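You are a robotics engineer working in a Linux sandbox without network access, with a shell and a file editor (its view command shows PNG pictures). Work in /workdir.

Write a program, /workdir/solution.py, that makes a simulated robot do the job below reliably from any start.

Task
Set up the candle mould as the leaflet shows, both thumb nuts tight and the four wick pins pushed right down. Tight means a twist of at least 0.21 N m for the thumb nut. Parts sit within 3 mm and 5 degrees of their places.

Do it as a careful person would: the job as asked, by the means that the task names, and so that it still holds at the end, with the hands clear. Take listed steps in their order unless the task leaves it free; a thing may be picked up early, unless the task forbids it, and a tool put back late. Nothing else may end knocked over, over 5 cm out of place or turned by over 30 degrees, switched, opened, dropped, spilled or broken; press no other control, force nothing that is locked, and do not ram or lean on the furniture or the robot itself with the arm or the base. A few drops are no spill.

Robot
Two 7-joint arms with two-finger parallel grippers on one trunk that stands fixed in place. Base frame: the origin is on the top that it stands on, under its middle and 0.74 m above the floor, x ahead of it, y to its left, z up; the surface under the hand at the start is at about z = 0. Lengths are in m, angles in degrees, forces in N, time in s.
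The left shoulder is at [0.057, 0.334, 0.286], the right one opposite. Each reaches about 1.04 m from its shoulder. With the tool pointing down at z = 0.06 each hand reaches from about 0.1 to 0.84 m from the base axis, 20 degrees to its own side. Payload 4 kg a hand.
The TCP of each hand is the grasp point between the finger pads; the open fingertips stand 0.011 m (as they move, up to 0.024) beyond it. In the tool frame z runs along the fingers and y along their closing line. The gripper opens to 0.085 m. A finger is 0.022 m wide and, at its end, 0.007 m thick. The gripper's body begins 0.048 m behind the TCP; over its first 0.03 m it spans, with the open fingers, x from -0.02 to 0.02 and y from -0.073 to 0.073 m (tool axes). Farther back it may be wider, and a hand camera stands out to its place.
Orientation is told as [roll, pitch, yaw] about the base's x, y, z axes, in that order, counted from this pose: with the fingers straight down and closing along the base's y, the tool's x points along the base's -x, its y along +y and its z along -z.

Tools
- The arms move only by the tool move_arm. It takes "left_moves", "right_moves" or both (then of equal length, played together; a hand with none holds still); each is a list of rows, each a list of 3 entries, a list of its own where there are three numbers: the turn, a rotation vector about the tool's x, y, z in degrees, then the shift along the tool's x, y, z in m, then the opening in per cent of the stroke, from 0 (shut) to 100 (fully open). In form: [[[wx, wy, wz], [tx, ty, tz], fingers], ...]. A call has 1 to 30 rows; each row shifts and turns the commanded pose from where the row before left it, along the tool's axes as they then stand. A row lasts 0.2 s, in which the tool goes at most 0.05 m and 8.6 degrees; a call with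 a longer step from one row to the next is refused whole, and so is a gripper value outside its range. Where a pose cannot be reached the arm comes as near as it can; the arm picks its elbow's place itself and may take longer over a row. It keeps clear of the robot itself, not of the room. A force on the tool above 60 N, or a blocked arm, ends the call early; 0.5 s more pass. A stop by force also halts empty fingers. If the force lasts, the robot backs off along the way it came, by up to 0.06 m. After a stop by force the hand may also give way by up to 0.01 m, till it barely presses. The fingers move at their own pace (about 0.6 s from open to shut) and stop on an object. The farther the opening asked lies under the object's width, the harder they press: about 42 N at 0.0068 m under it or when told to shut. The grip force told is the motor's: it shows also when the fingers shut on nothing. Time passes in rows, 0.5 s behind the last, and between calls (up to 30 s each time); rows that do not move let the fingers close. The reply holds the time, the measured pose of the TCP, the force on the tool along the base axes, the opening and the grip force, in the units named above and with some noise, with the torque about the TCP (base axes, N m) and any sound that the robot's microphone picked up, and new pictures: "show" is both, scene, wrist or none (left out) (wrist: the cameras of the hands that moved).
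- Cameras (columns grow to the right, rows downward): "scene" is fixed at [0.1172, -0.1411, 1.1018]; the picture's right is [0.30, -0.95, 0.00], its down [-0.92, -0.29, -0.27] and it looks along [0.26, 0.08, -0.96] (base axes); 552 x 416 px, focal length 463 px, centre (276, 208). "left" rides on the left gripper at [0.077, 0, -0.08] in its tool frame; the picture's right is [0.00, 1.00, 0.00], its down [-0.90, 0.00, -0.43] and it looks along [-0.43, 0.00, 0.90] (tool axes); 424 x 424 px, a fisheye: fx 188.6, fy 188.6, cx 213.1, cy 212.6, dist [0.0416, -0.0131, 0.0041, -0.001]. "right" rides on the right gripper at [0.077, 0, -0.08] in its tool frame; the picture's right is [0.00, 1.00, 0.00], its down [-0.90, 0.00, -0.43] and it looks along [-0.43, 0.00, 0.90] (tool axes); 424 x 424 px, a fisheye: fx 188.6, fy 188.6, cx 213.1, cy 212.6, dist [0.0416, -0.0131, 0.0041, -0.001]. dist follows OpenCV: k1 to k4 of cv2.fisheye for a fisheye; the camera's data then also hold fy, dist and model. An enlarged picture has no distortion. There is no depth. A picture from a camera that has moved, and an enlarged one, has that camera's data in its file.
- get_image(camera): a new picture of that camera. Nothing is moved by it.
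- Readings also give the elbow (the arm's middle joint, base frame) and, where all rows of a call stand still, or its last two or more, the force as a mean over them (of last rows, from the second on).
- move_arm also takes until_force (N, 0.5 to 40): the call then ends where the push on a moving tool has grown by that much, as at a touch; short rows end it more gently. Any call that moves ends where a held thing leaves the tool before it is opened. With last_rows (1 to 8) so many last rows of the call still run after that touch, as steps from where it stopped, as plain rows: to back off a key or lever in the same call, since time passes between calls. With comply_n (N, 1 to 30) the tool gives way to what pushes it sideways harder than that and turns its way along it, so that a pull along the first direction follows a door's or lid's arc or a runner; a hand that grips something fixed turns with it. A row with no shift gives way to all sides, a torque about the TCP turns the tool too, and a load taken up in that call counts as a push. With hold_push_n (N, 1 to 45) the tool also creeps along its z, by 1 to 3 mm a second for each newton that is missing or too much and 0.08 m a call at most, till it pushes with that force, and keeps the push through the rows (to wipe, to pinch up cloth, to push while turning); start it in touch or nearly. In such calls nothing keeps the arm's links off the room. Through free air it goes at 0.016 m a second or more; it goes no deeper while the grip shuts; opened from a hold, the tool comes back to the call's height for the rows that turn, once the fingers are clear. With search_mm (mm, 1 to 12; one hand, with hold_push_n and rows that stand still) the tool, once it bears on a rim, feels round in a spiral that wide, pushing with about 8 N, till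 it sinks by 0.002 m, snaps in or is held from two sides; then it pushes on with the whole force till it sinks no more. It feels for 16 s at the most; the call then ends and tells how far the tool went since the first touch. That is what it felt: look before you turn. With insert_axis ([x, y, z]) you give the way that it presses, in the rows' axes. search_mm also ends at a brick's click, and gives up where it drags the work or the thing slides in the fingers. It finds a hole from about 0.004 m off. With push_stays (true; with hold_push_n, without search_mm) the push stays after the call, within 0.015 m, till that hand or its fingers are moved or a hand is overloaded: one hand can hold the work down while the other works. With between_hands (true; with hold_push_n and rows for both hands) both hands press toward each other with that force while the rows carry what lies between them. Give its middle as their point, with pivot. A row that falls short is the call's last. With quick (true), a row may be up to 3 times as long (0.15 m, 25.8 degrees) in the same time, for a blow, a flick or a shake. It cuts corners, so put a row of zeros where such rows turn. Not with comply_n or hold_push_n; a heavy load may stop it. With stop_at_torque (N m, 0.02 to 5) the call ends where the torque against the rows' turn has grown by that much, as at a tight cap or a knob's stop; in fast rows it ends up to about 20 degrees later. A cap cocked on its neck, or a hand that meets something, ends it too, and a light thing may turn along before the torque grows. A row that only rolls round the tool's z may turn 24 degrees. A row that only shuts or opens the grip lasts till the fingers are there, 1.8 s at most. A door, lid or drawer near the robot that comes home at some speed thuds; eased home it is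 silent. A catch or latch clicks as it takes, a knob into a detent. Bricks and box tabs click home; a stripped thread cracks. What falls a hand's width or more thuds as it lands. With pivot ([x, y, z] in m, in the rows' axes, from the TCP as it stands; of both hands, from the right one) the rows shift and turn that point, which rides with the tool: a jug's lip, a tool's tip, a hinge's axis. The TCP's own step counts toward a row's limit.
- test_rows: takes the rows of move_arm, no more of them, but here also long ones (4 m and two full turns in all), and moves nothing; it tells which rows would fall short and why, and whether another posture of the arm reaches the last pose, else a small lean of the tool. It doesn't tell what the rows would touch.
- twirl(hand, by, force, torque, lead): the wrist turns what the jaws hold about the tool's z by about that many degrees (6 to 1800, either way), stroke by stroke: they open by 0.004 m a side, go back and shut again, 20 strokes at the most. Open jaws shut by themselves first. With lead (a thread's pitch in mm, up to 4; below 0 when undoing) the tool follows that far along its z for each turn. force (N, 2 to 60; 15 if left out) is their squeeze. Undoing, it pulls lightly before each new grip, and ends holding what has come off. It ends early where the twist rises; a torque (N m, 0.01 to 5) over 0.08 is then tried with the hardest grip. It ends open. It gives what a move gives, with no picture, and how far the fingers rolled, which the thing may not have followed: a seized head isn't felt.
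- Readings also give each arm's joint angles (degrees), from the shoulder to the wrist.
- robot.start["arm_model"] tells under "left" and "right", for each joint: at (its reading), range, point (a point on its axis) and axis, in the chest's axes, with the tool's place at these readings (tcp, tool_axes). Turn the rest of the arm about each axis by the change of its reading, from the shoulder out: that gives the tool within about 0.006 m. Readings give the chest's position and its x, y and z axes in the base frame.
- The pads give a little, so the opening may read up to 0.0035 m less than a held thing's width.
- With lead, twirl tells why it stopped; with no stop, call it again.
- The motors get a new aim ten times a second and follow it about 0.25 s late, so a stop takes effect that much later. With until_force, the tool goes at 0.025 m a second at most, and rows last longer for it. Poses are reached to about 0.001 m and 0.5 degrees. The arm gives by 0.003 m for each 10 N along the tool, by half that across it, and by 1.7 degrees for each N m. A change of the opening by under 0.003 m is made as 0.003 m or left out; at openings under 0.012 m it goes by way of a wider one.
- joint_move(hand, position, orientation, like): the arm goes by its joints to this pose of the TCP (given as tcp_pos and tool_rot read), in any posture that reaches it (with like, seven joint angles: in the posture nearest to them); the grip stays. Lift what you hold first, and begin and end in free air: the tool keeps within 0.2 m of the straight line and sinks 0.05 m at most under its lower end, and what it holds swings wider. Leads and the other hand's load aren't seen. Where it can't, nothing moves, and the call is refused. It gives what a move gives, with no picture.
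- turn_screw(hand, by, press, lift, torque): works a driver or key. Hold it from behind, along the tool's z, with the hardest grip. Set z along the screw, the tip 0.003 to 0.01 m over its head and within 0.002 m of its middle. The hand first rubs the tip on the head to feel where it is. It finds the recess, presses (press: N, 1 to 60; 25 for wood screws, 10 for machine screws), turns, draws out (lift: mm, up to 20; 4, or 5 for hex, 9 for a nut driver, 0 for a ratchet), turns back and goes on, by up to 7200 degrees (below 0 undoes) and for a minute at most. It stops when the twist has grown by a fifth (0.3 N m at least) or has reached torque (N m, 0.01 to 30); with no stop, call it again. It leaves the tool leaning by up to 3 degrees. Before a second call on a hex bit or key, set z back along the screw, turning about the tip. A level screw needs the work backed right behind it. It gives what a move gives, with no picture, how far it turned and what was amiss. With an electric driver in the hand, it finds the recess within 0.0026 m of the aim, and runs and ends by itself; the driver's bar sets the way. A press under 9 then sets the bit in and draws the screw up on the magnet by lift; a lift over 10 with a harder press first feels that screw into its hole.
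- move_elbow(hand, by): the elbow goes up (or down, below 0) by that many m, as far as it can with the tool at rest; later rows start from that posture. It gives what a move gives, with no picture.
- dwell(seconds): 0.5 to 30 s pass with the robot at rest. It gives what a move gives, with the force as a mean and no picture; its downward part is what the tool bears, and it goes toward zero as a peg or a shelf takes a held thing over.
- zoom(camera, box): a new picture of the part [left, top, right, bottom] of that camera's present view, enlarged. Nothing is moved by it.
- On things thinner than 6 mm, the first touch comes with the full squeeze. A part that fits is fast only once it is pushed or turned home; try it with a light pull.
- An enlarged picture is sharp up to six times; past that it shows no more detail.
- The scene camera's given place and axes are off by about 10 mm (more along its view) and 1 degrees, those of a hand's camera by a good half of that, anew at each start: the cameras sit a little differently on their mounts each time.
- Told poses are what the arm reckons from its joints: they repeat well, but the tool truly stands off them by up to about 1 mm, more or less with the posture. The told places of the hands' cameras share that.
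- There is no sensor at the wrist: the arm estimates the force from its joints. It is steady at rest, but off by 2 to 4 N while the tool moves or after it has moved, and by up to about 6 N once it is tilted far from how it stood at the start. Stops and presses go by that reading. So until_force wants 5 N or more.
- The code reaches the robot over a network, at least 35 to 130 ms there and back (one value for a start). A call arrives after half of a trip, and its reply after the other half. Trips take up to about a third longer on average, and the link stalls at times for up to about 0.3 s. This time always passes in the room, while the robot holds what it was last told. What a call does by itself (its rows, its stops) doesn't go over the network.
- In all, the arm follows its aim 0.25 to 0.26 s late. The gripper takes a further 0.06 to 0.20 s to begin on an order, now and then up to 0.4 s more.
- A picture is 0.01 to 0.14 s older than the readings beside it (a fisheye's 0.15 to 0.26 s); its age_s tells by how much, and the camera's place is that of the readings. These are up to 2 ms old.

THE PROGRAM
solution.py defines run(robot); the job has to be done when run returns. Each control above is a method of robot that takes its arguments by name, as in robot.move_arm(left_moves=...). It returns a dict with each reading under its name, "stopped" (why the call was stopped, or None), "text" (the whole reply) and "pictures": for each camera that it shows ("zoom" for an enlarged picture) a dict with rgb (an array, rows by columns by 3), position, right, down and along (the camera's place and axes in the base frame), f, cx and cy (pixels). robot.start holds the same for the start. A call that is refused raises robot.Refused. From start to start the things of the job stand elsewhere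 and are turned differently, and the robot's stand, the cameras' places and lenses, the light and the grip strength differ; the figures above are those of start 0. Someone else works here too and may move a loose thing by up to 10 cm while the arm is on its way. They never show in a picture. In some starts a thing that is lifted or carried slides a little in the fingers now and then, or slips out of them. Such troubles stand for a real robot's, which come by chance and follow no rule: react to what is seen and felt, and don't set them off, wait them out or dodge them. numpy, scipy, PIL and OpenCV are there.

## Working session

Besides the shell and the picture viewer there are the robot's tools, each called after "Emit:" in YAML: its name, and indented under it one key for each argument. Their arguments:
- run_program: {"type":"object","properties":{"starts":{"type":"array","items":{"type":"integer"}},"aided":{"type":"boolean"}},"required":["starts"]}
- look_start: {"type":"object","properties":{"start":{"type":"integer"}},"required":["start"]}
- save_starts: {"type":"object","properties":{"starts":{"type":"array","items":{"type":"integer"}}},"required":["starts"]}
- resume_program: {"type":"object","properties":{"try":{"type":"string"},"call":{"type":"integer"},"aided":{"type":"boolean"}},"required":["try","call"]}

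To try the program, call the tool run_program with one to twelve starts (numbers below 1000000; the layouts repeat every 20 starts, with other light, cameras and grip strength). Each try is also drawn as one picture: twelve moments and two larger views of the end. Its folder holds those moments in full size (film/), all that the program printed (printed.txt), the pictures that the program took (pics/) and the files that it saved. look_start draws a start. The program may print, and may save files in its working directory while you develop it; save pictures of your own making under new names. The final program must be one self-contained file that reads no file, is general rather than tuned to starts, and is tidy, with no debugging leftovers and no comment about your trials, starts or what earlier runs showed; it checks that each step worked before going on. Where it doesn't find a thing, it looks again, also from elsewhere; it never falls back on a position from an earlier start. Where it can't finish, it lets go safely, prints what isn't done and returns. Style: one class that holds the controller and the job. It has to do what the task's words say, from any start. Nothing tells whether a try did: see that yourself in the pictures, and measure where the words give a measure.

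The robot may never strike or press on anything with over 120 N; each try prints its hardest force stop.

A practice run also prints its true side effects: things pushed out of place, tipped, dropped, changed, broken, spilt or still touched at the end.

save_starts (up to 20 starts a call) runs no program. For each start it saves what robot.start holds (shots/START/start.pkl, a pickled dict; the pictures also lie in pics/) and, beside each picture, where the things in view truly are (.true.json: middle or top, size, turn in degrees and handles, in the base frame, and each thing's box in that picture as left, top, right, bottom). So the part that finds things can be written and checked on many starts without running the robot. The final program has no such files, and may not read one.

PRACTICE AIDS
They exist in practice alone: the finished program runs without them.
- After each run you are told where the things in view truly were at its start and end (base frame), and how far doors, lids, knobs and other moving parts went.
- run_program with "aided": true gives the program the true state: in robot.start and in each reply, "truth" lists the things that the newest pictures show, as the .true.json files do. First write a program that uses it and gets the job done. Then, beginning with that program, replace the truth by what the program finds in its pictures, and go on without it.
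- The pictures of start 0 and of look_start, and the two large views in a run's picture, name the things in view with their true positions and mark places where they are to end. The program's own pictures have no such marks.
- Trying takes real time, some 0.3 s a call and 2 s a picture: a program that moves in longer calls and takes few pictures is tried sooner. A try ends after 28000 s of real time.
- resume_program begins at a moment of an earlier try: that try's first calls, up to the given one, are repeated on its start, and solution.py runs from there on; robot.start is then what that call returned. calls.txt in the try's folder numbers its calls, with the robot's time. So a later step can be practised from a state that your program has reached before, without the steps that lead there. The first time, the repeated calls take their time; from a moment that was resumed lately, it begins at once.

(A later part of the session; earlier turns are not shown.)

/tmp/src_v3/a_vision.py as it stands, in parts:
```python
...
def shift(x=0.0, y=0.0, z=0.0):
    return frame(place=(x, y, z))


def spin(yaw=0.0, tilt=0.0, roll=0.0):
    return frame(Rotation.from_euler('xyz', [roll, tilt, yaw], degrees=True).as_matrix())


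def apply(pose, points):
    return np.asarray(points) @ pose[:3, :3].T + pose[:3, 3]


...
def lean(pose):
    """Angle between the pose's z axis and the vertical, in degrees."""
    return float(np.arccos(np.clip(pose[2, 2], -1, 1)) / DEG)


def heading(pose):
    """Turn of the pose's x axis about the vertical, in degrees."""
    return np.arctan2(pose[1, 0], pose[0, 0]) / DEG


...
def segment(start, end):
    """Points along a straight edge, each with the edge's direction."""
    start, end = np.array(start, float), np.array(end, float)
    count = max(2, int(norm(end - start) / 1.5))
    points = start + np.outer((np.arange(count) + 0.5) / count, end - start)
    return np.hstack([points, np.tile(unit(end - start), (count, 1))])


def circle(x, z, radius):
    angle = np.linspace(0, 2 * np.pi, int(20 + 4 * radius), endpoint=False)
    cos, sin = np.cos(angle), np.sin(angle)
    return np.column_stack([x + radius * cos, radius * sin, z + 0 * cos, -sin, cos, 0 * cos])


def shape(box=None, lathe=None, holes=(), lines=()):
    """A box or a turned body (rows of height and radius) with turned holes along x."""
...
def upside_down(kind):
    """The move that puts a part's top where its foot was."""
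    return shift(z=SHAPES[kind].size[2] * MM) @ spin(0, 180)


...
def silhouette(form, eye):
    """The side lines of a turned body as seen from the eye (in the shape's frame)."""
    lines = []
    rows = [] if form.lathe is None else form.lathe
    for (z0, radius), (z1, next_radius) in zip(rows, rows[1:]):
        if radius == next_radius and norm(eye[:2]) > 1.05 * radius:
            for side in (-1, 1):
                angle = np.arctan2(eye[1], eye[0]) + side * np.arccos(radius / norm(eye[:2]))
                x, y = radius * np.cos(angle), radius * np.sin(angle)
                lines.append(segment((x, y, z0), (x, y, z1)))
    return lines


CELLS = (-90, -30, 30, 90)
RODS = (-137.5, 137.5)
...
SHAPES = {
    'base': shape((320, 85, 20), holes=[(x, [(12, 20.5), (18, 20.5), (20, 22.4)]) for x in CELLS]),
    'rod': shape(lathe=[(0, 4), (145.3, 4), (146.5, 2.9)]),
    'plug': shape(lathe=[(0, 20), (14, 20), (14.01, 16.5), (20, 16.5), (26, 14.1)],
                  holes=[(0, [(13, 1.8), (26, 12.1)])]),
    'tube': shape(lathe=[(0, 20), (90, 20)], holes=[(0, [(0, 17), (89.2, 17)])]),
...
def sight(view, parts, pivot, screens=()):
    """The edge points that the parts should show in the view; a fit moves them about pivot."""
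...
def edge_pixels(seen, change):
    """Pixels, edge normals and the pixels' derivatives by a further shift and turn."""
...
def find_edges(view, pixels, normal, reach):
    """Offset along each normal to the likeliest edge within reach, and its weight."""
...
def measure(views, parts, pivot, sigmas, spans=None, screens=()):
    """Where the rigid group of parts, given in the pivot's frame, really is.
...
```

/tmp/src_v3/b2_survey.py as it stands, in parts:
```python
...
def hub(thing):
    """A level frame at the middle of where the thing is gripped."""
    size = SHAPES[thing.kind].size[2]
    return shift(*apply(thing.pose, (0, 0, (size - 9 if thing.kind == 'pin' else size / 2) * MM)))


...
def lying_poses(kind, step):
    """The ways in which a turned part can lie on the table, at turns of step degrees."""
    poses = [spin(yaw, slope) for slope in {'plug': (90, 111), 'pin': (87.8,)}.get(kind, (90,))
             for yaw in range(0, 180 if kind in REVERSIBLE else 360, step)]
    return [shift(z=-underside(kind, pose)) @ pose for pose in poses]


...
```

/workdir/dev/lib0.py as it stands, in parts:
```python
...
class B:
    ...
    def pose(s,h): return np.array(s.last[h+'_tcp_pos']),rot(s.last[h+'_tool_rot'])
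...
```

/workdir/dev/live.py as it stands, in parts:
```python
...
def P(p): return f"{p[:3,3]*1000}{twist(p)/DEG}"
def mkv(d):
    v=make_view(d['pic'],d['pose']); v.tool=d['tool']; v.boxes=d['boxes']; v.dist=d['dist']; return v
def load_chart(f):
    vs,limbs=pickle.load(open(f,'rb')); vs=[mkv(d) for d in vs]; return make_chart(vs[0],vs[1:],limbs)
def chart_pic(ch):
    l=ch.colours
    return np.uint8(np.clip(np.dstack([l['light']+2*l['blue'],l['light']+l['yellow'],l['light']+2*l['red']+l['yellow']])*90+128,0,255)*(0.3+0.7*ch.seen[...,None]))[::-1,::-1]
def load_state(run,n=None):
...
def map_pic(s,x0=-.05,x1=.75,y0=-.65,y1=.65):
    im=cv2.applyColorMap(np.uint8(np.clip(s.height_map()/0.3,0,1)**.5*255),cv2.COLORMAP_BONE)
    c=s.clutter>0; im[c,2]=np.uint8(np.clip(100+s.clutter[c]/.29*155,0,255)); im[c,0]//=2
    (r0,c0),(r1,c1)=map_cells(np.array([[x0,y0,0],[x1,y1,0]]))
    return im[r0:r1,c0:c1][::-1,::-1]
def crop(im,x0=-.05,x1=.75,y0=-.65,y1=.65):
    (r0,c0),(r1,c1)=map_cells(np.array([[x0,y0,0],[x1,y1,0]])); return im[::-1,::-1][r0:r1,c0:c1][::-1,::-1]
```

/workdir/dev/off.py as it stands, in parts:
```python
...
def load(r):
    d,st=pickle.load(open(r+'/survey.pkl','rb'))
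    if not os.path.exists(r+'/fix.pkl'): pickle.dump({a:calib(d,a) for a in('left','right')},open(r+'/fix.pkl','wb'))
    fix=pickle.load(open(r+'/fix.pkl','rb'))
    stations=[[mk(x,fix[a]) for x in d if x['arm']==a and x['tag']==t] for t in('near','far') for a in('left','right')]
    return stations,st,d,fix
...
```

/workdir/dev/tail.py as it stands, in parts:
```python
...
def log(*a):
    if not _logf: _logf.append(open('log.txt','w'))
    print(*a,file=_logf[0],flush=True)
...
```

View /workdir/v/a.png

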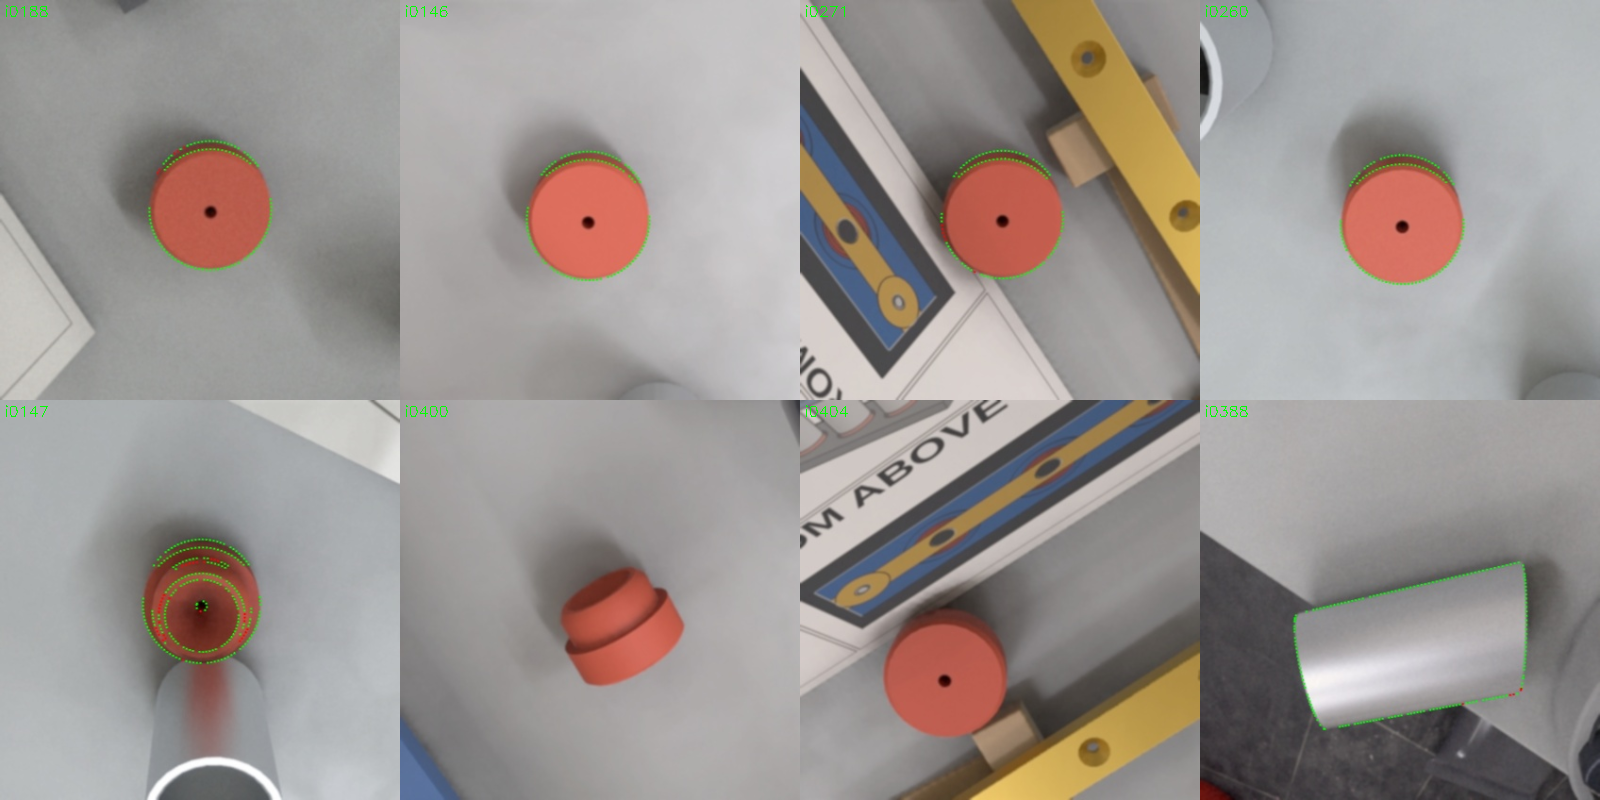

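```bash
cd /workdir && python - <<'E'
import re,glob,collections,numpy as np
for f in sorted(glob.glob('runs/01[378]*/log.txt')):
    out=[];cur=None;last=None
    for l in open(f):
        m=re.match(r'\s+#\d+ t(\d+) \w+ ([lr]) .* w([\d.]+) g(\d+)(.*)',l)
        if m:
            t,w,g=int(m[1]),float(m[3]),int(m[4])
            if cur is None and g>12 and w>5: cur=dict(t=t,w=[w],z=[],k='?')
            elif cur is not None:
                if g>12 and w>5: cur['w'].append(w)
                else:
                    z=np.cumsum(cur['z']) if cur['z'] else [0]
                    if cur['k']=='plug' or 'left the' in m[5] or abs(np.array(z)).max()>2.9 or cur['k']=='?' and 31<cur['w'][0]<34: out.append(f"{cur['k'][:2]}{cur['w'][0]}{cur['w'][-1]-cur['w'][0]:+.1f}z{z[0]:.1f},{z[-1]:.1f}"+(f" SLIP@{t-cur['t']}s" if 'left the' in m[5] else ''))
                    cur=None
        m=re.match(r'\s+fit look_in_hand (\w+) #(\d+) \[(.*?)\]\[(.*?)\] m(\S+)',l)
        if m and cur is not None and m[2]!=last and float(m[5])>.5: cur['z'].append(float(m[3].split()[2])); cur['k']=m[1]; last=m[2]
    if out: print(f[5:8],f[14:17],' | '.join(out))
E
```

```text
013 100 ?32.0+0.0z0.0,0.0 | ?32.0+0.0z0.0,0.0 | ?32.0+0.0z0.0,0.0 | ?32.0+0.0z0.0,0.0 SLIP@5s
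013 101 ?32.4-0.5z0.0,0.0 | ?31.9+0.0z0.0,0.0 | ?32.4+0.0z0.0,0.0 | ?32.9-0.5z0.0,0.0
013 113 ?32.4+0.0z0.0,0.0 | ?32.7+0.0z0.0,0.0 | ?32.7+0.0z0.0,0.0 | ?32.7+0.0z0.0,0.0
017 120 pl32.0+0.0z0.2,-0.3 | pl32.0+0.0z0.2,-0.2 | pl32.8+0.0z0.7,0.2 | pl39.6+0.0z0.4,0.4 | pl32.8-0.4z0.9,0.1 | tu39.6+0.0z1.9,4.0 | pi14.0+0.0z1.2,3.5 | pi14.0+0.0z1.0,3.6
017 121 pl32.3+0.0z0.7,0.1 | pl32.8+0.0z0.4,0.0 | pl32.8+0.0z0.5,-0.3 | pl32.3+0.0z0.6,0.1 | tu39.9+0.0z-0.0,-3.2 | sp19.5+0.0z0.1,4.2 | pi14.1+0.0z4.9,5.5
017 123 pl32.7+0.0z0.4,-0.3 | pl32.7+0.0z0.4,-0.2 | pl32.7+0.0z0.5,0.2 | pl31.9+0.0z0.5,-0.2
017 124 pl32.0+0.0z0.3,-0.1 | pl32.0+0.0z0.4,-0.2 | pl32.3+0.0z0.2,0.2 | pl32.8+0.0z0.5,0.0
017 125 pl32.0+0.0z0.7,0.4 | pl32.4+0.0z0.3,-0.1 | pl32.8+0.0z-2.7,-2.7 | pl39.6+0.0z1.5,1.5 | pl32.4+0.0z0.2,-0.2
017 126 pl32.0+0.0z0.3,-0.3 | ?39.3-0.5z0.0,0.0 SLIP@7s | pl32.8-0.3z0.1,-0.4 | pl38.8+0.0z-0.5,-0.5 | pl32.8+0.0z1.9,1.1
017 128 pl31.9+0.0z0.0,-0.1 | pl31.9+0.0z0.3,-0.3 | pl32.8+0.0z0.6,-0.6 | pl32.8+0.0z-5.9,-4.2
017 131 pl32.7+0.0z0.6,0.2 | pl32.1+0.0z-3.9,-3.9 | pl32.7+0.0z-3.8,-3.8 | ?32.7+0.0z0.0,0.0
018 132 pl32.8+0.0z0.3,-0.2 | pl32.8+0.0z0.7,0.1 | pl32.0+0.0z0.1,-0.4
018 133 pl32.4+0.0z0.6,-0.2 | pl32.9+0.0z0.7,-0.0 | ?32.9+0.0z0.0,0.0 SLIP@5s | pl39.1+0.0z-0.6,-0.6 | pl32.4-0.5z0.8,0.8 SLIP@11s
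018 134 pl32.8+0.0z0.4,-0.3 | pl32.4+0.0z0.3,-0.3 | pl32.0+0.0z0.5,-0.2 | pl32.8+0.0z0.6,-0.0 | pi14.0+0.0z1.1,2.9
018 135 pl32.0+0.0z0.6,-0.0 | ?32.0+0.0z0.0,0.0 SLIP@6s
018 136 ?32.8+0.0z0.0,0.0 | pl32.5+0.0z0.4,-0.0 | pl39.5+0.0z0.1,0.1 | ?32.5+0.0z0.0,0.0 | pl39.5+0.0z0.1,0.1 | pl32.8+0.0z0.4,-0.1 | pl39.2+0.0z0.7,0.7
018 138 pl32.0+0.0z0.4,-0.3 | ?32.4+0.0z0.0,0.0
018 139 pl32.0+0.0z1.0,0.3 | pl32.8+0.0z0.9,0.2 | pl32.4+0.0z0.7,-0.0 | pl32.8+0.0z0.8,0.4
018 146 pl32.3+0.0z0.4,-0.3 | pl39.6+0.0z-0.3,-0.3 | pl32.3+0.0z0.2,-0.2 | pl39.6+0.0z-0.3,-0.3 | pl32.7+0.0z0.5,-0.1 | pl39.6+0.0z0.1,0.1 | pl32.7+0.0z0.4,0.0
018 149 ?31.9+0.0z0.0,0.0 | pl32.3+0.0z0.3,0.0 | ?31.9+0.0z0.0,0.0
```

```bash
cd /workdir && cat > dev/t21.py <<'E'
exec(open('/workdir/dev/live.py').read())
vs,kind,place,screens,T=pickle.load(open(sys.argv[1],'rb')); views=[mkv(d) for d in vs]; screens=[(SHAPES[k],p) for k,p in screens]
print(place,[(t['centre'],t['foot_top_z']) for t in T if kind in t['name']],views[0].rgb.shape,views[0].f,views[0].noise)
out=[]
for rest in lying_poses(kind,15):
    pivot = hub(Bag(kind=kind, pose=rest)); parts, yaw = [(SHAPES[kind], inv(pivot) @ rest)], 8
    found = Bag(pose=shift(*place[:2], pivot[2, 3]))
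    for spans in ((14,14, 0, 0, 0, yaw), None): found = measure(views, parts, found.pose, (9, 9, 0.3, 0.1, 0.1, yaw + 0.01), spans, screens)
    out.append((found.count,round(found.match,2),round(lean(rest)),round(heading(rest)),P(found.pose)))
for o in sorted(out)[::-1][:5]: print(o)
E
python dev/t21.py runs/018_start136/i0400.pkl; sed -n '228,238p' runs/018_start136/log.txt | cut -c1-200; sed -n '90,113p' runs/018_start146/log.txt | cut -c1-180 | grep -v 'fit '; sed -n '144,165p' runs/018_start149/log.txt | cut -c1-220
```

```text
[0.1 0.  0. ] [([0.351, 0.039, 0.025], [0.012, 0.038]), ([0.52, -0.006, 0.013], [0.0, 0.026]), ([0.14, 0.025, 0.02], [-0.005, 0.045]), ([0.354, -0.02, 0.025], [0.012, 0.038])] (424, 424, 3) 878.8 80.5772705078125
(56, np.float64(0.41), 90, -90, '[140.   24.3  20. ][-0.  -0.  -0.8]')
(56, np.float64(0.4), 90, -117, '[140.   24.3  20. ][-0.   0.  14.1]')
(53, np.float64(0.34), 111, -105, '[143.9  13.8  19. ][-0.   0.   1.8]')
(43, np.float64(0.28), 90, -104, '[146.2  23.1  20. ][ 0.  -0.  16.9]')
(40, np.float64(0.27), 111, -90, '[140.2  30.   19. ][-0.  -0.  -5.1]')
  choose 83s left cost 19.2 pick 1.0 put 0.0 w40 tilt 45 plug at [143.1  31.5  20. ] lean 90 SPOT [ 143.4 -168. ] lean 0
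      #344 t741 move_ l  [ 60.5 595.6 419.6] [   0.    -0.1 -179.8] F[ 0.6  1.8 -1. ] T[-18   0   2] w52.4 g0 
      #345 t745 joint r  [ 317.6 -359.6  402.9] [ -18.3  -14.7 -130.2] F[ 0.5 -0.2  1.2] T[ 1 -6 -6] w48.7 g0 
      #346 t750 joint r  [  62.3 -595.5  419.8] [  -0.1    0.3 -179.5] F[ 0.9 -0.5  0.1] T[15 11  1] w48.7 g0 
      #348 t755 joint l  [374.7 369.1 393.4] [ 17.5 -14.8 131. ] F[ 0.2  2.3 -1.3] T[-35  -7  10] w52.4 g0 
      #349 t760 joint l  [144.8   4.6 225.1] [ 14.  -44.1  80.4] F[1.2 1.3 1. ] T[-19  10   6] w52.4 g0 
    fit locate plug #351 [-3.5  5.6 -0.2][-0.  -0.  -1.2] m0.45 n140
!! fetch: Trouble the plug is not where it was
!! take: Trouble the plug is not where it was
!! install: Trouble the plug is not where it was
      #352 t762 move_ l  [145.2   4.6 225.2] [ 14.  -44.1  80.5] F[1.1 1.3 1.1] T[-20   9   5] w85.1 g0 
  choose 2s right cost 4.7 pick 2.5 put 0.0 w33 tilt 0 plug at [113.7 229.4   0. ] lean 0
      #166 t296 move_ r  [  64.2 -594.1  419.8] [   0.1    0.1 -180. ] F[ 0.5  0.1 -0.1] T[23 15 -5] w45.2 g0 
      #167 t300 joint l  [379.2 463.7 389.5] [  0.1  -0.2 108.7] F[ 0.7 -0.4 -2.8] T[11 23 -4] w42.2 g0 
      #168 t304 joint l  [ 63.7 587.9 420. ] [  0.    0.  179.9] F[ 1.5 -0.5 -1.7] T[26 31 -3] w42.2 g0 
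      #170 t312 joint r  [ 486.4 -343.3  413. ] [  1.1   0.6 150. ] F[ 0.5 -1.1 -1.9] T[ 21  13 -11] w45.2 g0 
      REFUSED joint_move joint_move was refused: it found no way there; nothing moved
!! fetch: Trouble joint_move was refused: it found no way there; nothing moved
!! take: Trouble joint_move was refused: it found no way there; nothing moved
!! install: Trouble joint_move was refused: it found no way there; nothing moved
      #171 t313 move_ l  [ 64.1 588.1 419.8] [   0.     0.  -179.7] F[ 0.9 -0.6 -1.1] T[27 22 -5] w85.1 g0 
      #172 t320 joint r  [  64.5 -593.9  420. ] [   0.2    0.1 -179.8] F[ 0.8 -0.2 -0.5] T[40 22 -7] w45.2 g0 
      #174 t326 joint l  [240.7 252.8 420.1] [ 0.  -0.1 45.2] F[ 1.5 -0.9 -1.3] T[ 7 32 -7] w85.1 g0 
      #183 t330 move_ r  [  64.6 -593.9  420. ] [   0.2    0.1 -179.8] F[ 0.8 -0.2 -0.4] T[40 23 -7] w85.1 g0 
      #184 t335 joint l  [ 64.6 587.8 420.3] [  -0.1    0.1 -179.8] F[ 0.  -0.1 -1.1] T[ -2  12 -17] w85.1 g0 
      #186 t340 joint r  [ 349.7 -411.6  482. ] [   0.3   -0.4 -112.4] F[-1.1 -0.8 -1.4] T[ 35 -15   2] w85.1 g0 
      #187 t345 joint r  [240.4 -46.6 419.9] [ -0.2  -0.1 -44.7] F[ 0.5  0.1 -0.3] T[10 17 -5] w85.1 g0 
      #196 t348 move_ r  [240.6 -46.8 420. ] [ -0.2   0.  -44.7] F[ 0.6  0.1 -0.4] T[11 17 -6] w85.1 g0 
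      #197 t352 joint r  [ 402.2 -316.5  419.8] [ -0.1   0.  -44.8] F[-0.4 -0.6 -0.3] T[ 27  -3 -14] w85.1 g0 
      #206 t355 move_ l  [ 64.8 587.8 420.3] [  -0.2    0.1 -179.9] F[ 0.   0.4 -1. ] T[ -5  11 -15] w85.1 g0 
      #207 t359 joint r  [  63.8 -594.2  419.7] [   0.1    0.  -179.8] F[ 1.8  0.2 -0.7] T[ 38  30 -13] w85.1 g0 
      #209 t365 joint l  [399.7 503.4 420. ] [ 0.3  0.2 45. ] F[ 0.4  0.4 -1.2] T[-4 20  2] w85.1 g0 
  find_base 8s True [353.8 138.1   0. ][-0.   0.  87.5]
  take_stock 20s 4 charts True base [353.8 138.1   0. ][-0.   0.  87.5] tub[372.9 467.3]0.00* pla[254.2  99.3]2.11 bar[460.8 104. ]2.03 pin[ 441.4 -142.1]2.06 pin[ 441.6 -180.9]1.9
  choose 18s right cost 14.2 pick 3.5 put 0.0 w40 tilt -15 plug at [113.4 229.6   0. ] lean 0 SPOT [140.8  42.9] lean 0
  choose 14s right cost 13.2 pick 2.5 put 0.0 w40 tilt 15 plug at [170.4 417.8   0. ] lean 0 SPOT [351.1  86.6] lean 0
      #261 t523 move_ r  [  63.8 -594.4  420.1] [   0.1    0.  -179.8] F[ 0.7 -0.6  1.5] T[ 13  14 -13] w51.9 g0 
      #262 t526 joint l  [ 60.1 594.5 419.5] [   0.     0.1 -179.7] F[-0.4 -0.2 -0.9] T[ 14 -14   0] w84.7 g0 
!! fetch: Trouble there is no free way for the right arm
!! take: Trouble there is no free way for the right arm
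!! install: Trouble there is no free way for the right arm
      #264 t529 move_ l  [ 60.4 594.8 419.4] [   0.     0.  -179.8] F[-0.3  0.3 -0.1] T[  6 -12   1] w84.7 g0 
      #265 t532 joint l  [249.9 496.  419.5] [ 0.  -0.2 90.3] F[-1.7  1.  -0.4] T[ -9 -36  -6] w84.7 g0 
      #274 t535 move_ r  [  63.8 -594.4  420. ] [   0.1    0.  -179.8] F[ 0.7 -0.6  1.4] T[ 12  14 -14] w85.1 g0 
      #275 t538 joint l  [ 60.  595.  419.6] [   0.     0.3 -180. ] F[ 0.2 -0.3  0.2] T[ 12  -7 -12] w84.7 g0 
      #277 t544 joint r  [ 401.7 -384.9  514.7] [   0.3   -0.7 -112.4] F[-0.5 -1.8  2. ] T[ 17 -16 -30] w85.1 g0 
      #278 t548 joint r  [250.3 195.9 419.6] [ -0.1   0.1 -45. ] F[-0.5 -0.8  2.2] T[  6  -3 -15] w85.1 g0 
      #287 t551 move_ r  [250.6 195.9 419.8] [  0.    0.2 -45. ] F[-0.6 -0.8  1.9] T[  5  -1 -14] w85.1 g0 
      #288 t554 joint r  [411.6 -73.6 420.5] [  0.2  -0.1 -44.8] F[-0.3 -1.2  1.2] T[ 23   6 -10] w85.1 g0 
      #297 t557 move_ l  [ 60.4 594.9 419.6] [  0.    0.2 179.9] F[-0.1 -0.8  0.1] T[ 14 -12 -12] w84.7 g0 
      #298 t560 joint r  [ 373.9 -487.1  490.1] [   0.2    0.1 -112.4] F[ 0.  -0.6  0.3] T[ 16  18 -30] w85.1 g0 
      #299 t564 joint r  [  63.7 -594.   420.2] [  -0.1    0.2 -179.5] F[ 0.7 -1.5 -1.5] T[ 17  11 -10] w85.1 g0 
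      #301 t568 joint l  [409.3 746.7 419.3] [ 0.  -0.1 90. ] F[-0.4  0.4  0.7] T[ 10 -24  -6] w84.7 g0 
  find_base 12s True [365.9 340.7   0. ][-0.   0.  91.2]
  take_stock 19s 4 charts True base [365.9 340.7   0. ][-0.   0.  91.2] plu[589.5 615.1]0.00* pin[-63.  508.1]0.00* plu[485.8 665.2]0.00* pla[ 77.  568.2]1.46 bar[473.7 349.3]2.10 pin[441.  108.6]1.94 pin[441.   69.6]1.8
  choose 62s right cost 19.1 pick 5.0 put 0.0 w40 tilt 30 plug at [171.7 419.1   0. ] lean 0 SPOT [351.1  86.6] lean 0
      #310 t601 move_ r  [  63.9 -594.2  420.3] [  -0.1    0.3 -180. ] F[ 0.5 -1.4 -1.3] T[10 14 -6] w51.9 g0 
```

```bash
cd /workdir && cat > /tmp/p.py <<'E'
exec(open('/workdir/dev/live.py').read())
ims=[]
for run,k in (('018_start132',0),('018_start139',1)):
    f=sorted(glob.glob(f'runs/{run}/state*'))[0]; s=load_state(run,int(f[-8:-4])); print(P(s.leaflet),P(s.wall),[(t.kind) for t in s.loose])
    ch=load_chart(sorted(glob.glob(f'runs/{run}/chart*'))[k])
    ims.append(np.hstack([map_pic(s,-.1,.85,-.7,.7),crop(chart_pic(ch),-.1,.85,-.7,.7)]))
cv2.imwrite('v/a.png',np.vstack(ims))
E
python /tmp/p.py; grep -E 'take_stock' runs/018_start139/log.txt | head -9 | cut -c1-100
```

```text
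[520.  -90.6   0. ][-0.   0.   2.1] [761.4 -81.8   0. ][-0.   0.   0.6] ['plate', 'bar', 'pin', 'pin', 'pin', 'pin', 'tube', 'tube', 'tube', 'tube', 'plug', 'plug', 'plug', 'plug', 'nut', 'nut', 'spacer', 'spacer']
[514.5 -60.9  -0. ][-0.   0.  41.4] [692.2  95.8  -0. ][-0.   0.  44.7] ['plate', 'bar', 'pin', 'pin', 'pin', 'tube', 'tube', 'tube', 'tube', 'plug', 'plug', 'plug', 'plug', 'nut', 'nut', 'spacer', 'spacer']
  take_stock 18s 4 charts False base [346.7 -77.9   0. ][ -0.   -0.  140.9] pla[ 300.3 -425.2]1.83 b
  take_stock 22s 5 charts False base [346.7 -77.1   0. ][  0.   -0.  140.7] pla[ 300.3 -425.2]1.83 b
  take_stock 25s 6 charts False base [346.7 -77.1   0. ][  0.   -0.  140.6] pla[ 300.8 -427.9]1.89 b
  take_stock 45s 4 charts False base [346.2 -78.5   0.1][  0.   -0.  140.5] bar[441.6 -53.8]2.03 pin
  take_stock 25s 5 charts False base [346.1 -78.5   0.1][  0.   -0.  140.5] bar[441.6 -53.8]2.03 pin
  take_stock 15s 4 charts False base [346.2 -78.5   0.2][  0.   -0.  140.5] bar[441.5 -53.6]2.03 pin
  take_stock 25s 5 charts False base [346.2 -78.4   0.1][  0.   -0.  140.5] bar[441.5 -53.6]2.03 pin
  take_stock 15s 4 charts False base [346.6 -78.6   0.1][ -0.   -0.  140.5] bar[442.1 -53.8]2.02 pin
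  take_stock 16s 5 charts False base [346.6 -78.6   0.1][ -0.   -0.  140.5] bar[442.2 -53.7]2.03 pin
```

View /workdir/v/a.png

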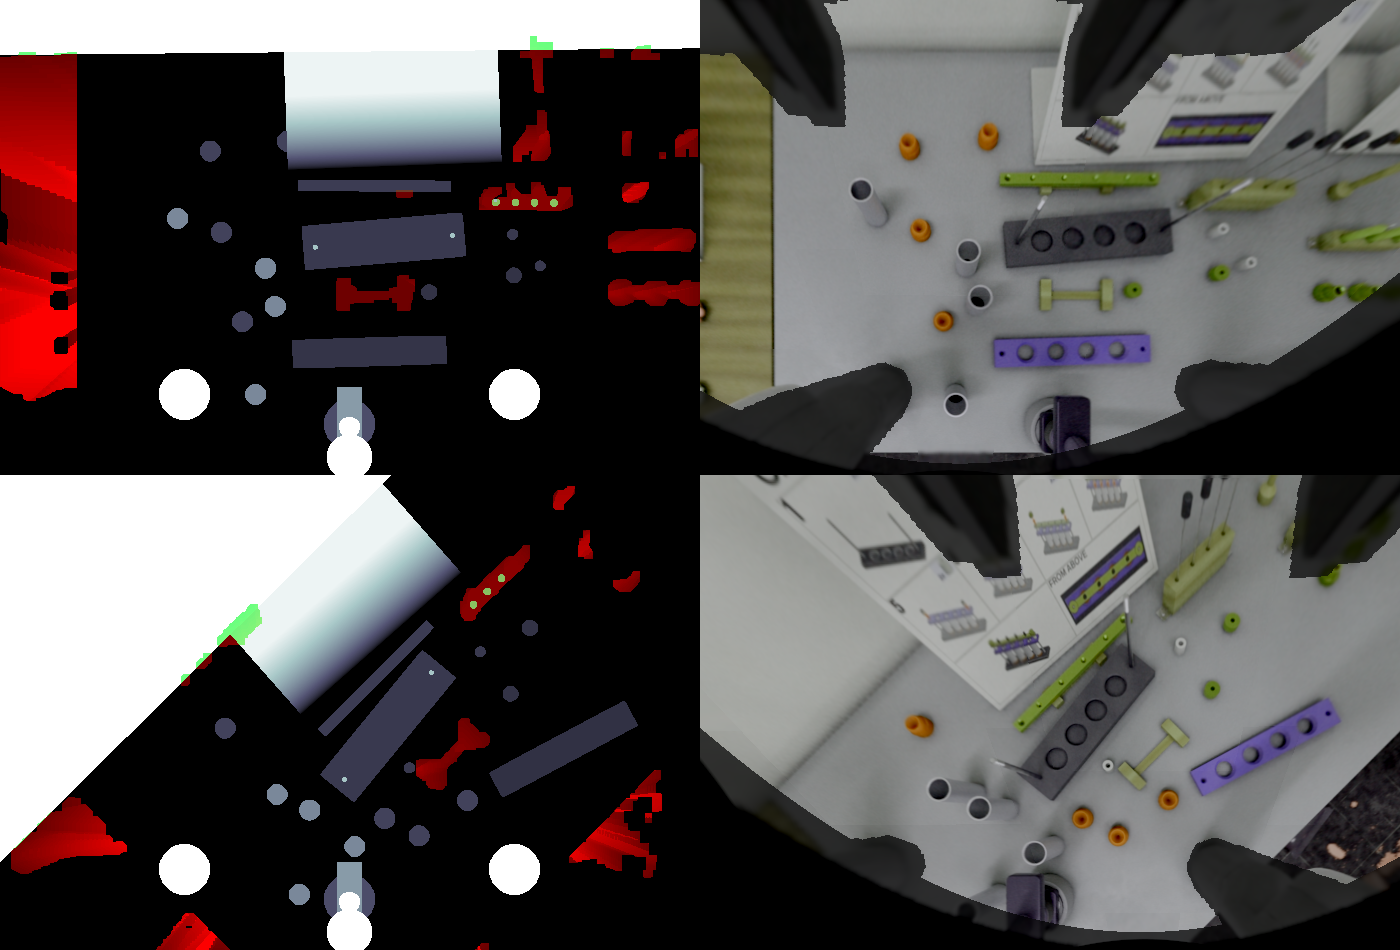

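```bash
cd /workdir
cat > /tmp/p.py <<'E'
exec(open('/workdir/dev/live.py').read())
def draw(v,parts,k=3,c=None,R=110):
    im=((v.rgb[:,:,::-1]/255.)**.7*255).astype(np.uint8); 
    raw=cv2.resize(((v.raw[:,:,::-1]/255.)**.7*255).astype(np.uint8),None,fx=k,fy=k,interpolation=cv2.INTER_CUBIC); im=raw.copy()
    s=sight(v,parts,parts[0][1]); uv,n,_=edge_pixels(s,np.eye(4)); off,w=find_edges(v,uv,n,2.)
    for u,o,ww in zip(uv,off,w): cv2.circle(im,tuple(int(a) for a in ((u+.5)*k-.5)*16),24,(0,255,0) if ww>0 and abs(o)<1.3 else (255,0,0),-1,cv2.LINE_AA,4)
    c=(uv.mean(0)*k).astype(int); R=int(np.ptp(uv,axis=0).max()*k*.6)
    return [cv2.resize(a[max(0,c[1]-R):c[1]+R,max(0,c[0]-R):c[0]+R],(450,450)) for a in (raw,im)]
ims=[]
vs,kind,place,screens,T=pickle.load(open('runs/018_start136/i0400.pkl','rb')); v=mkv(vs[0]); v.raw=vs[0]['pic']['rgb']
rest=[r for r in lying_poses('plug',15) if abs(lean(r)-90)<1][0]
best=None
for rest in lying_poses('plug',30)[:12]:
    pivot = hub(Bag(kind=kind, pose=rest)); parts=[(SHAPES[kind], inv(pivot) @ rest)]
    f=Bag(pose=shift(.14,.0243,.02))
    for sp in ((3,3,0,0,0,15),None): f=measure([v],parts,f.pose,(5,5,2,5,5,8),sp)
    if best is None or f.count>best[0]: best=(f.count,f.pose@parts[0][1],f.match)
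print(best[0],best[2],lean(best[1]),P(best[1])); ims+=draw(v,[(SHAPES['plug'],best[1])])
d=pickle.load(open('runs/018_start136/f0351.pkl','rb')); v=mkv(d[0][0]); v.raw=d[0][0]['pic']['rgb']; ims+=draw(v,[(SHAPES['plug'],d[3]@d[1][0][1])])
cv2.imwrite('v/a.png',np.hstack(ims))
E
python /tmp/p.py
```

```text
85 0.5555555555555556 86.29952420966312 [140.3  37.3  17.3][ 66.8  66.4 -71.2]
```

View /workdir/v/a.png

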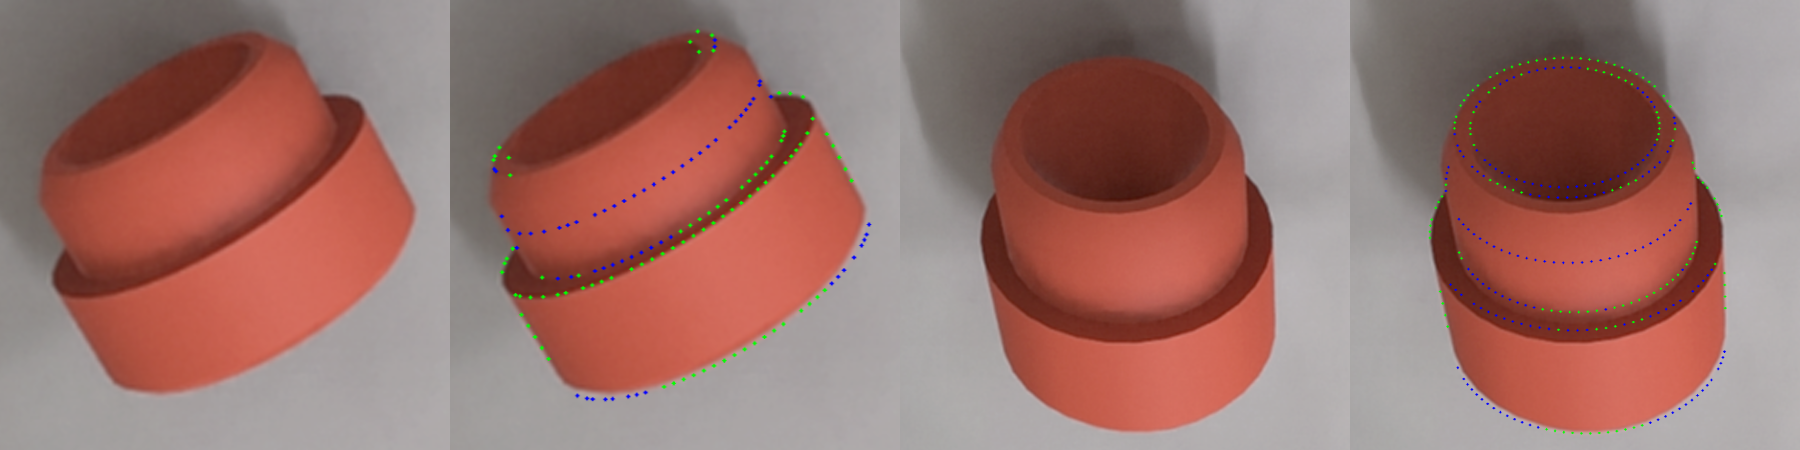

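```bash
cd /workdir && python - <<'E'
s=open('src/a_vision.py').read()
old=s[s.index("    lines = []\n    rows = [] if form.lathe is None else form.lathe"):s.index("CELLS = (")]
new='''    lines = []
    rows = [] if form.lathe is None else form.lathe
    for (z0, r0), (z1, r1) in zip(rows, rows[1:]):
        ratio = (r0 + (r1 - r0) * (eye[2] - z0) / (z1 - z0)) / (norm(eye[:2]) + 1e-9)
        if z1 - z0 > 2 and abs(ratio) < 0.95:
            for angle in np.arctan2(eye[1], eye[0]) + np.arccos(ratio) * np.array([-1, 1]):
                cos, sin = np.cos(angle), np.sin(angle)
                lines.append(segment((r0 * cos, r0 * sin, z0), (r1 * cos, r1 * sin, z1)))
    return lines


'''
open('src/a_vision.py','w').write(s.replace(old,new))
E
cat > /tmp/p2.py <<'E'
exec(open('/tmp/p.py').read().split("ims=[]")[0])
def V(f): d=pickle.load(open(f,'rb')); v=mkv(d[0][0]); v.raw=d[0][0]['pic']['rgb']; return v,d
a,_=V('runs/018_start136/i0400.pkl'); b,d=V('runs/018_start136/f0351.pkl'); c,_=V('runs/018_start149/i0147.pkl'); e,_=V('runs/018_start149/i0260.pkl')
cases=[[[a],shift(.14,.0243,.02)@spin(-92,90)@shift(z=-.013)],[[b],d[3]@d[1][0][1]],[[c],shift(.5895,.6151,0)],[[e],shift(.4858,.6652,0)@upside_down('plug')]]
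def form(p): r0,r1,z1,n1,n2,z2,rt,ri,H=p; return shape(lathe=[(0,r0),(z1,r1),(z1+.01,n1),(z2,n2),(H,rt)],holes=[(0,[(13,1.8),(H,ri)])])
def score(p,upd=False):
    F=form(p); tot=0;ms=[]
    for cs in cases:
        pv=shift(*apply(cs[1],(0,0,.013))); r=measure(cs[0],[(F,inv(pv)@cs[1])],pv,(5,5,.4,4,4,4)); pose=r.pose@inv(pv)@cs[1]
        s=sight(cs[0][0],[(F,pose)],pose); uv,n,_=edge_pixels(s,np.eye(4)); off,w=find_edges(cs[0][0],uv,n,3.); tot+=(w*np.exp(-off**2/2)).mean(); ms.append(round(r.match,2))
        if upd: cs[1]=pose
    return tot,ms
p=np.array([19.3,20,14,16.6,16.6,22.5,14.3,12.3,26.])
for _ in range(3): best=score(p,True)
for step in (.6,.6,.3,.3,.15):
    for k in range(8):
        for sg in (1,-1):
            q=p.copy(); q[k]+=sg*step*(2 if k==5 else 1); s=score(q)
            if s[0]>best[0]: p=q; best=score(p,True); break
    print(p.round(2).tolist(),best)
print([(round(lean(c[1]),1),apply(c[1],(0,0,.013))*1000) for c in cases])
cv2.imwrite('v/a.png',np.hstack([draw(c[0][0],[(form(p),c[1])])[1] for c in cases]))
E
python /tmp/p2.py
```

```text
[19.9, 20.0, 14.0, 16.6, 16.6, 21.3, 14.3, 12.3, 26.0] (np.float64(2.7218313870805697), [np.float64(0.57), np.float64(0.71), np.float64(0.84), np.float64(0.99)])
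[19.9, 20.0, 14.0, 16.6, 16.6, 22.5, 14.3, 12.3, 26.0] (np.float64(2.729432247772285), [np.float64(0.53), np.float64(0.71), np.float64(0.86), np.float64(1.0)])
[19.6, 20.3, 13.7, 16.3, 16.9, 21.9, 14.3, 12.3, 26.0] (np.float64(2.8688072886528673), [np.float64(0.62), np.float64(0.82), np.float64(0.81), np.float64(0.99)])
[19.6, 20.0, 13.7, 16.0, 16.9, 21.9, 14.3, 12.3, 26.0] (np.float64(2.9071378642422996), [np.float64(0.66), np.float64(0.77), np.float64(0.88), np.float64(1.0)])
[19.75, 20.15, 13.7, 16.15, 16.9, 21.6, 14.3, 12.15, 26.0] (np.float64(2.9461788839327885), [np.float64(0.63), np.float64(0.75), np.float64(0.89), np.float64(1.0)])
[(87.0, array([140.1,  23.9,  19.4])), (86.1, array([139.6,  26.1,  16.7])), (0.7, array([589.3, 615.3,  11.6])), (177.4, array([485.6, 665.6,  12.8]))]
```

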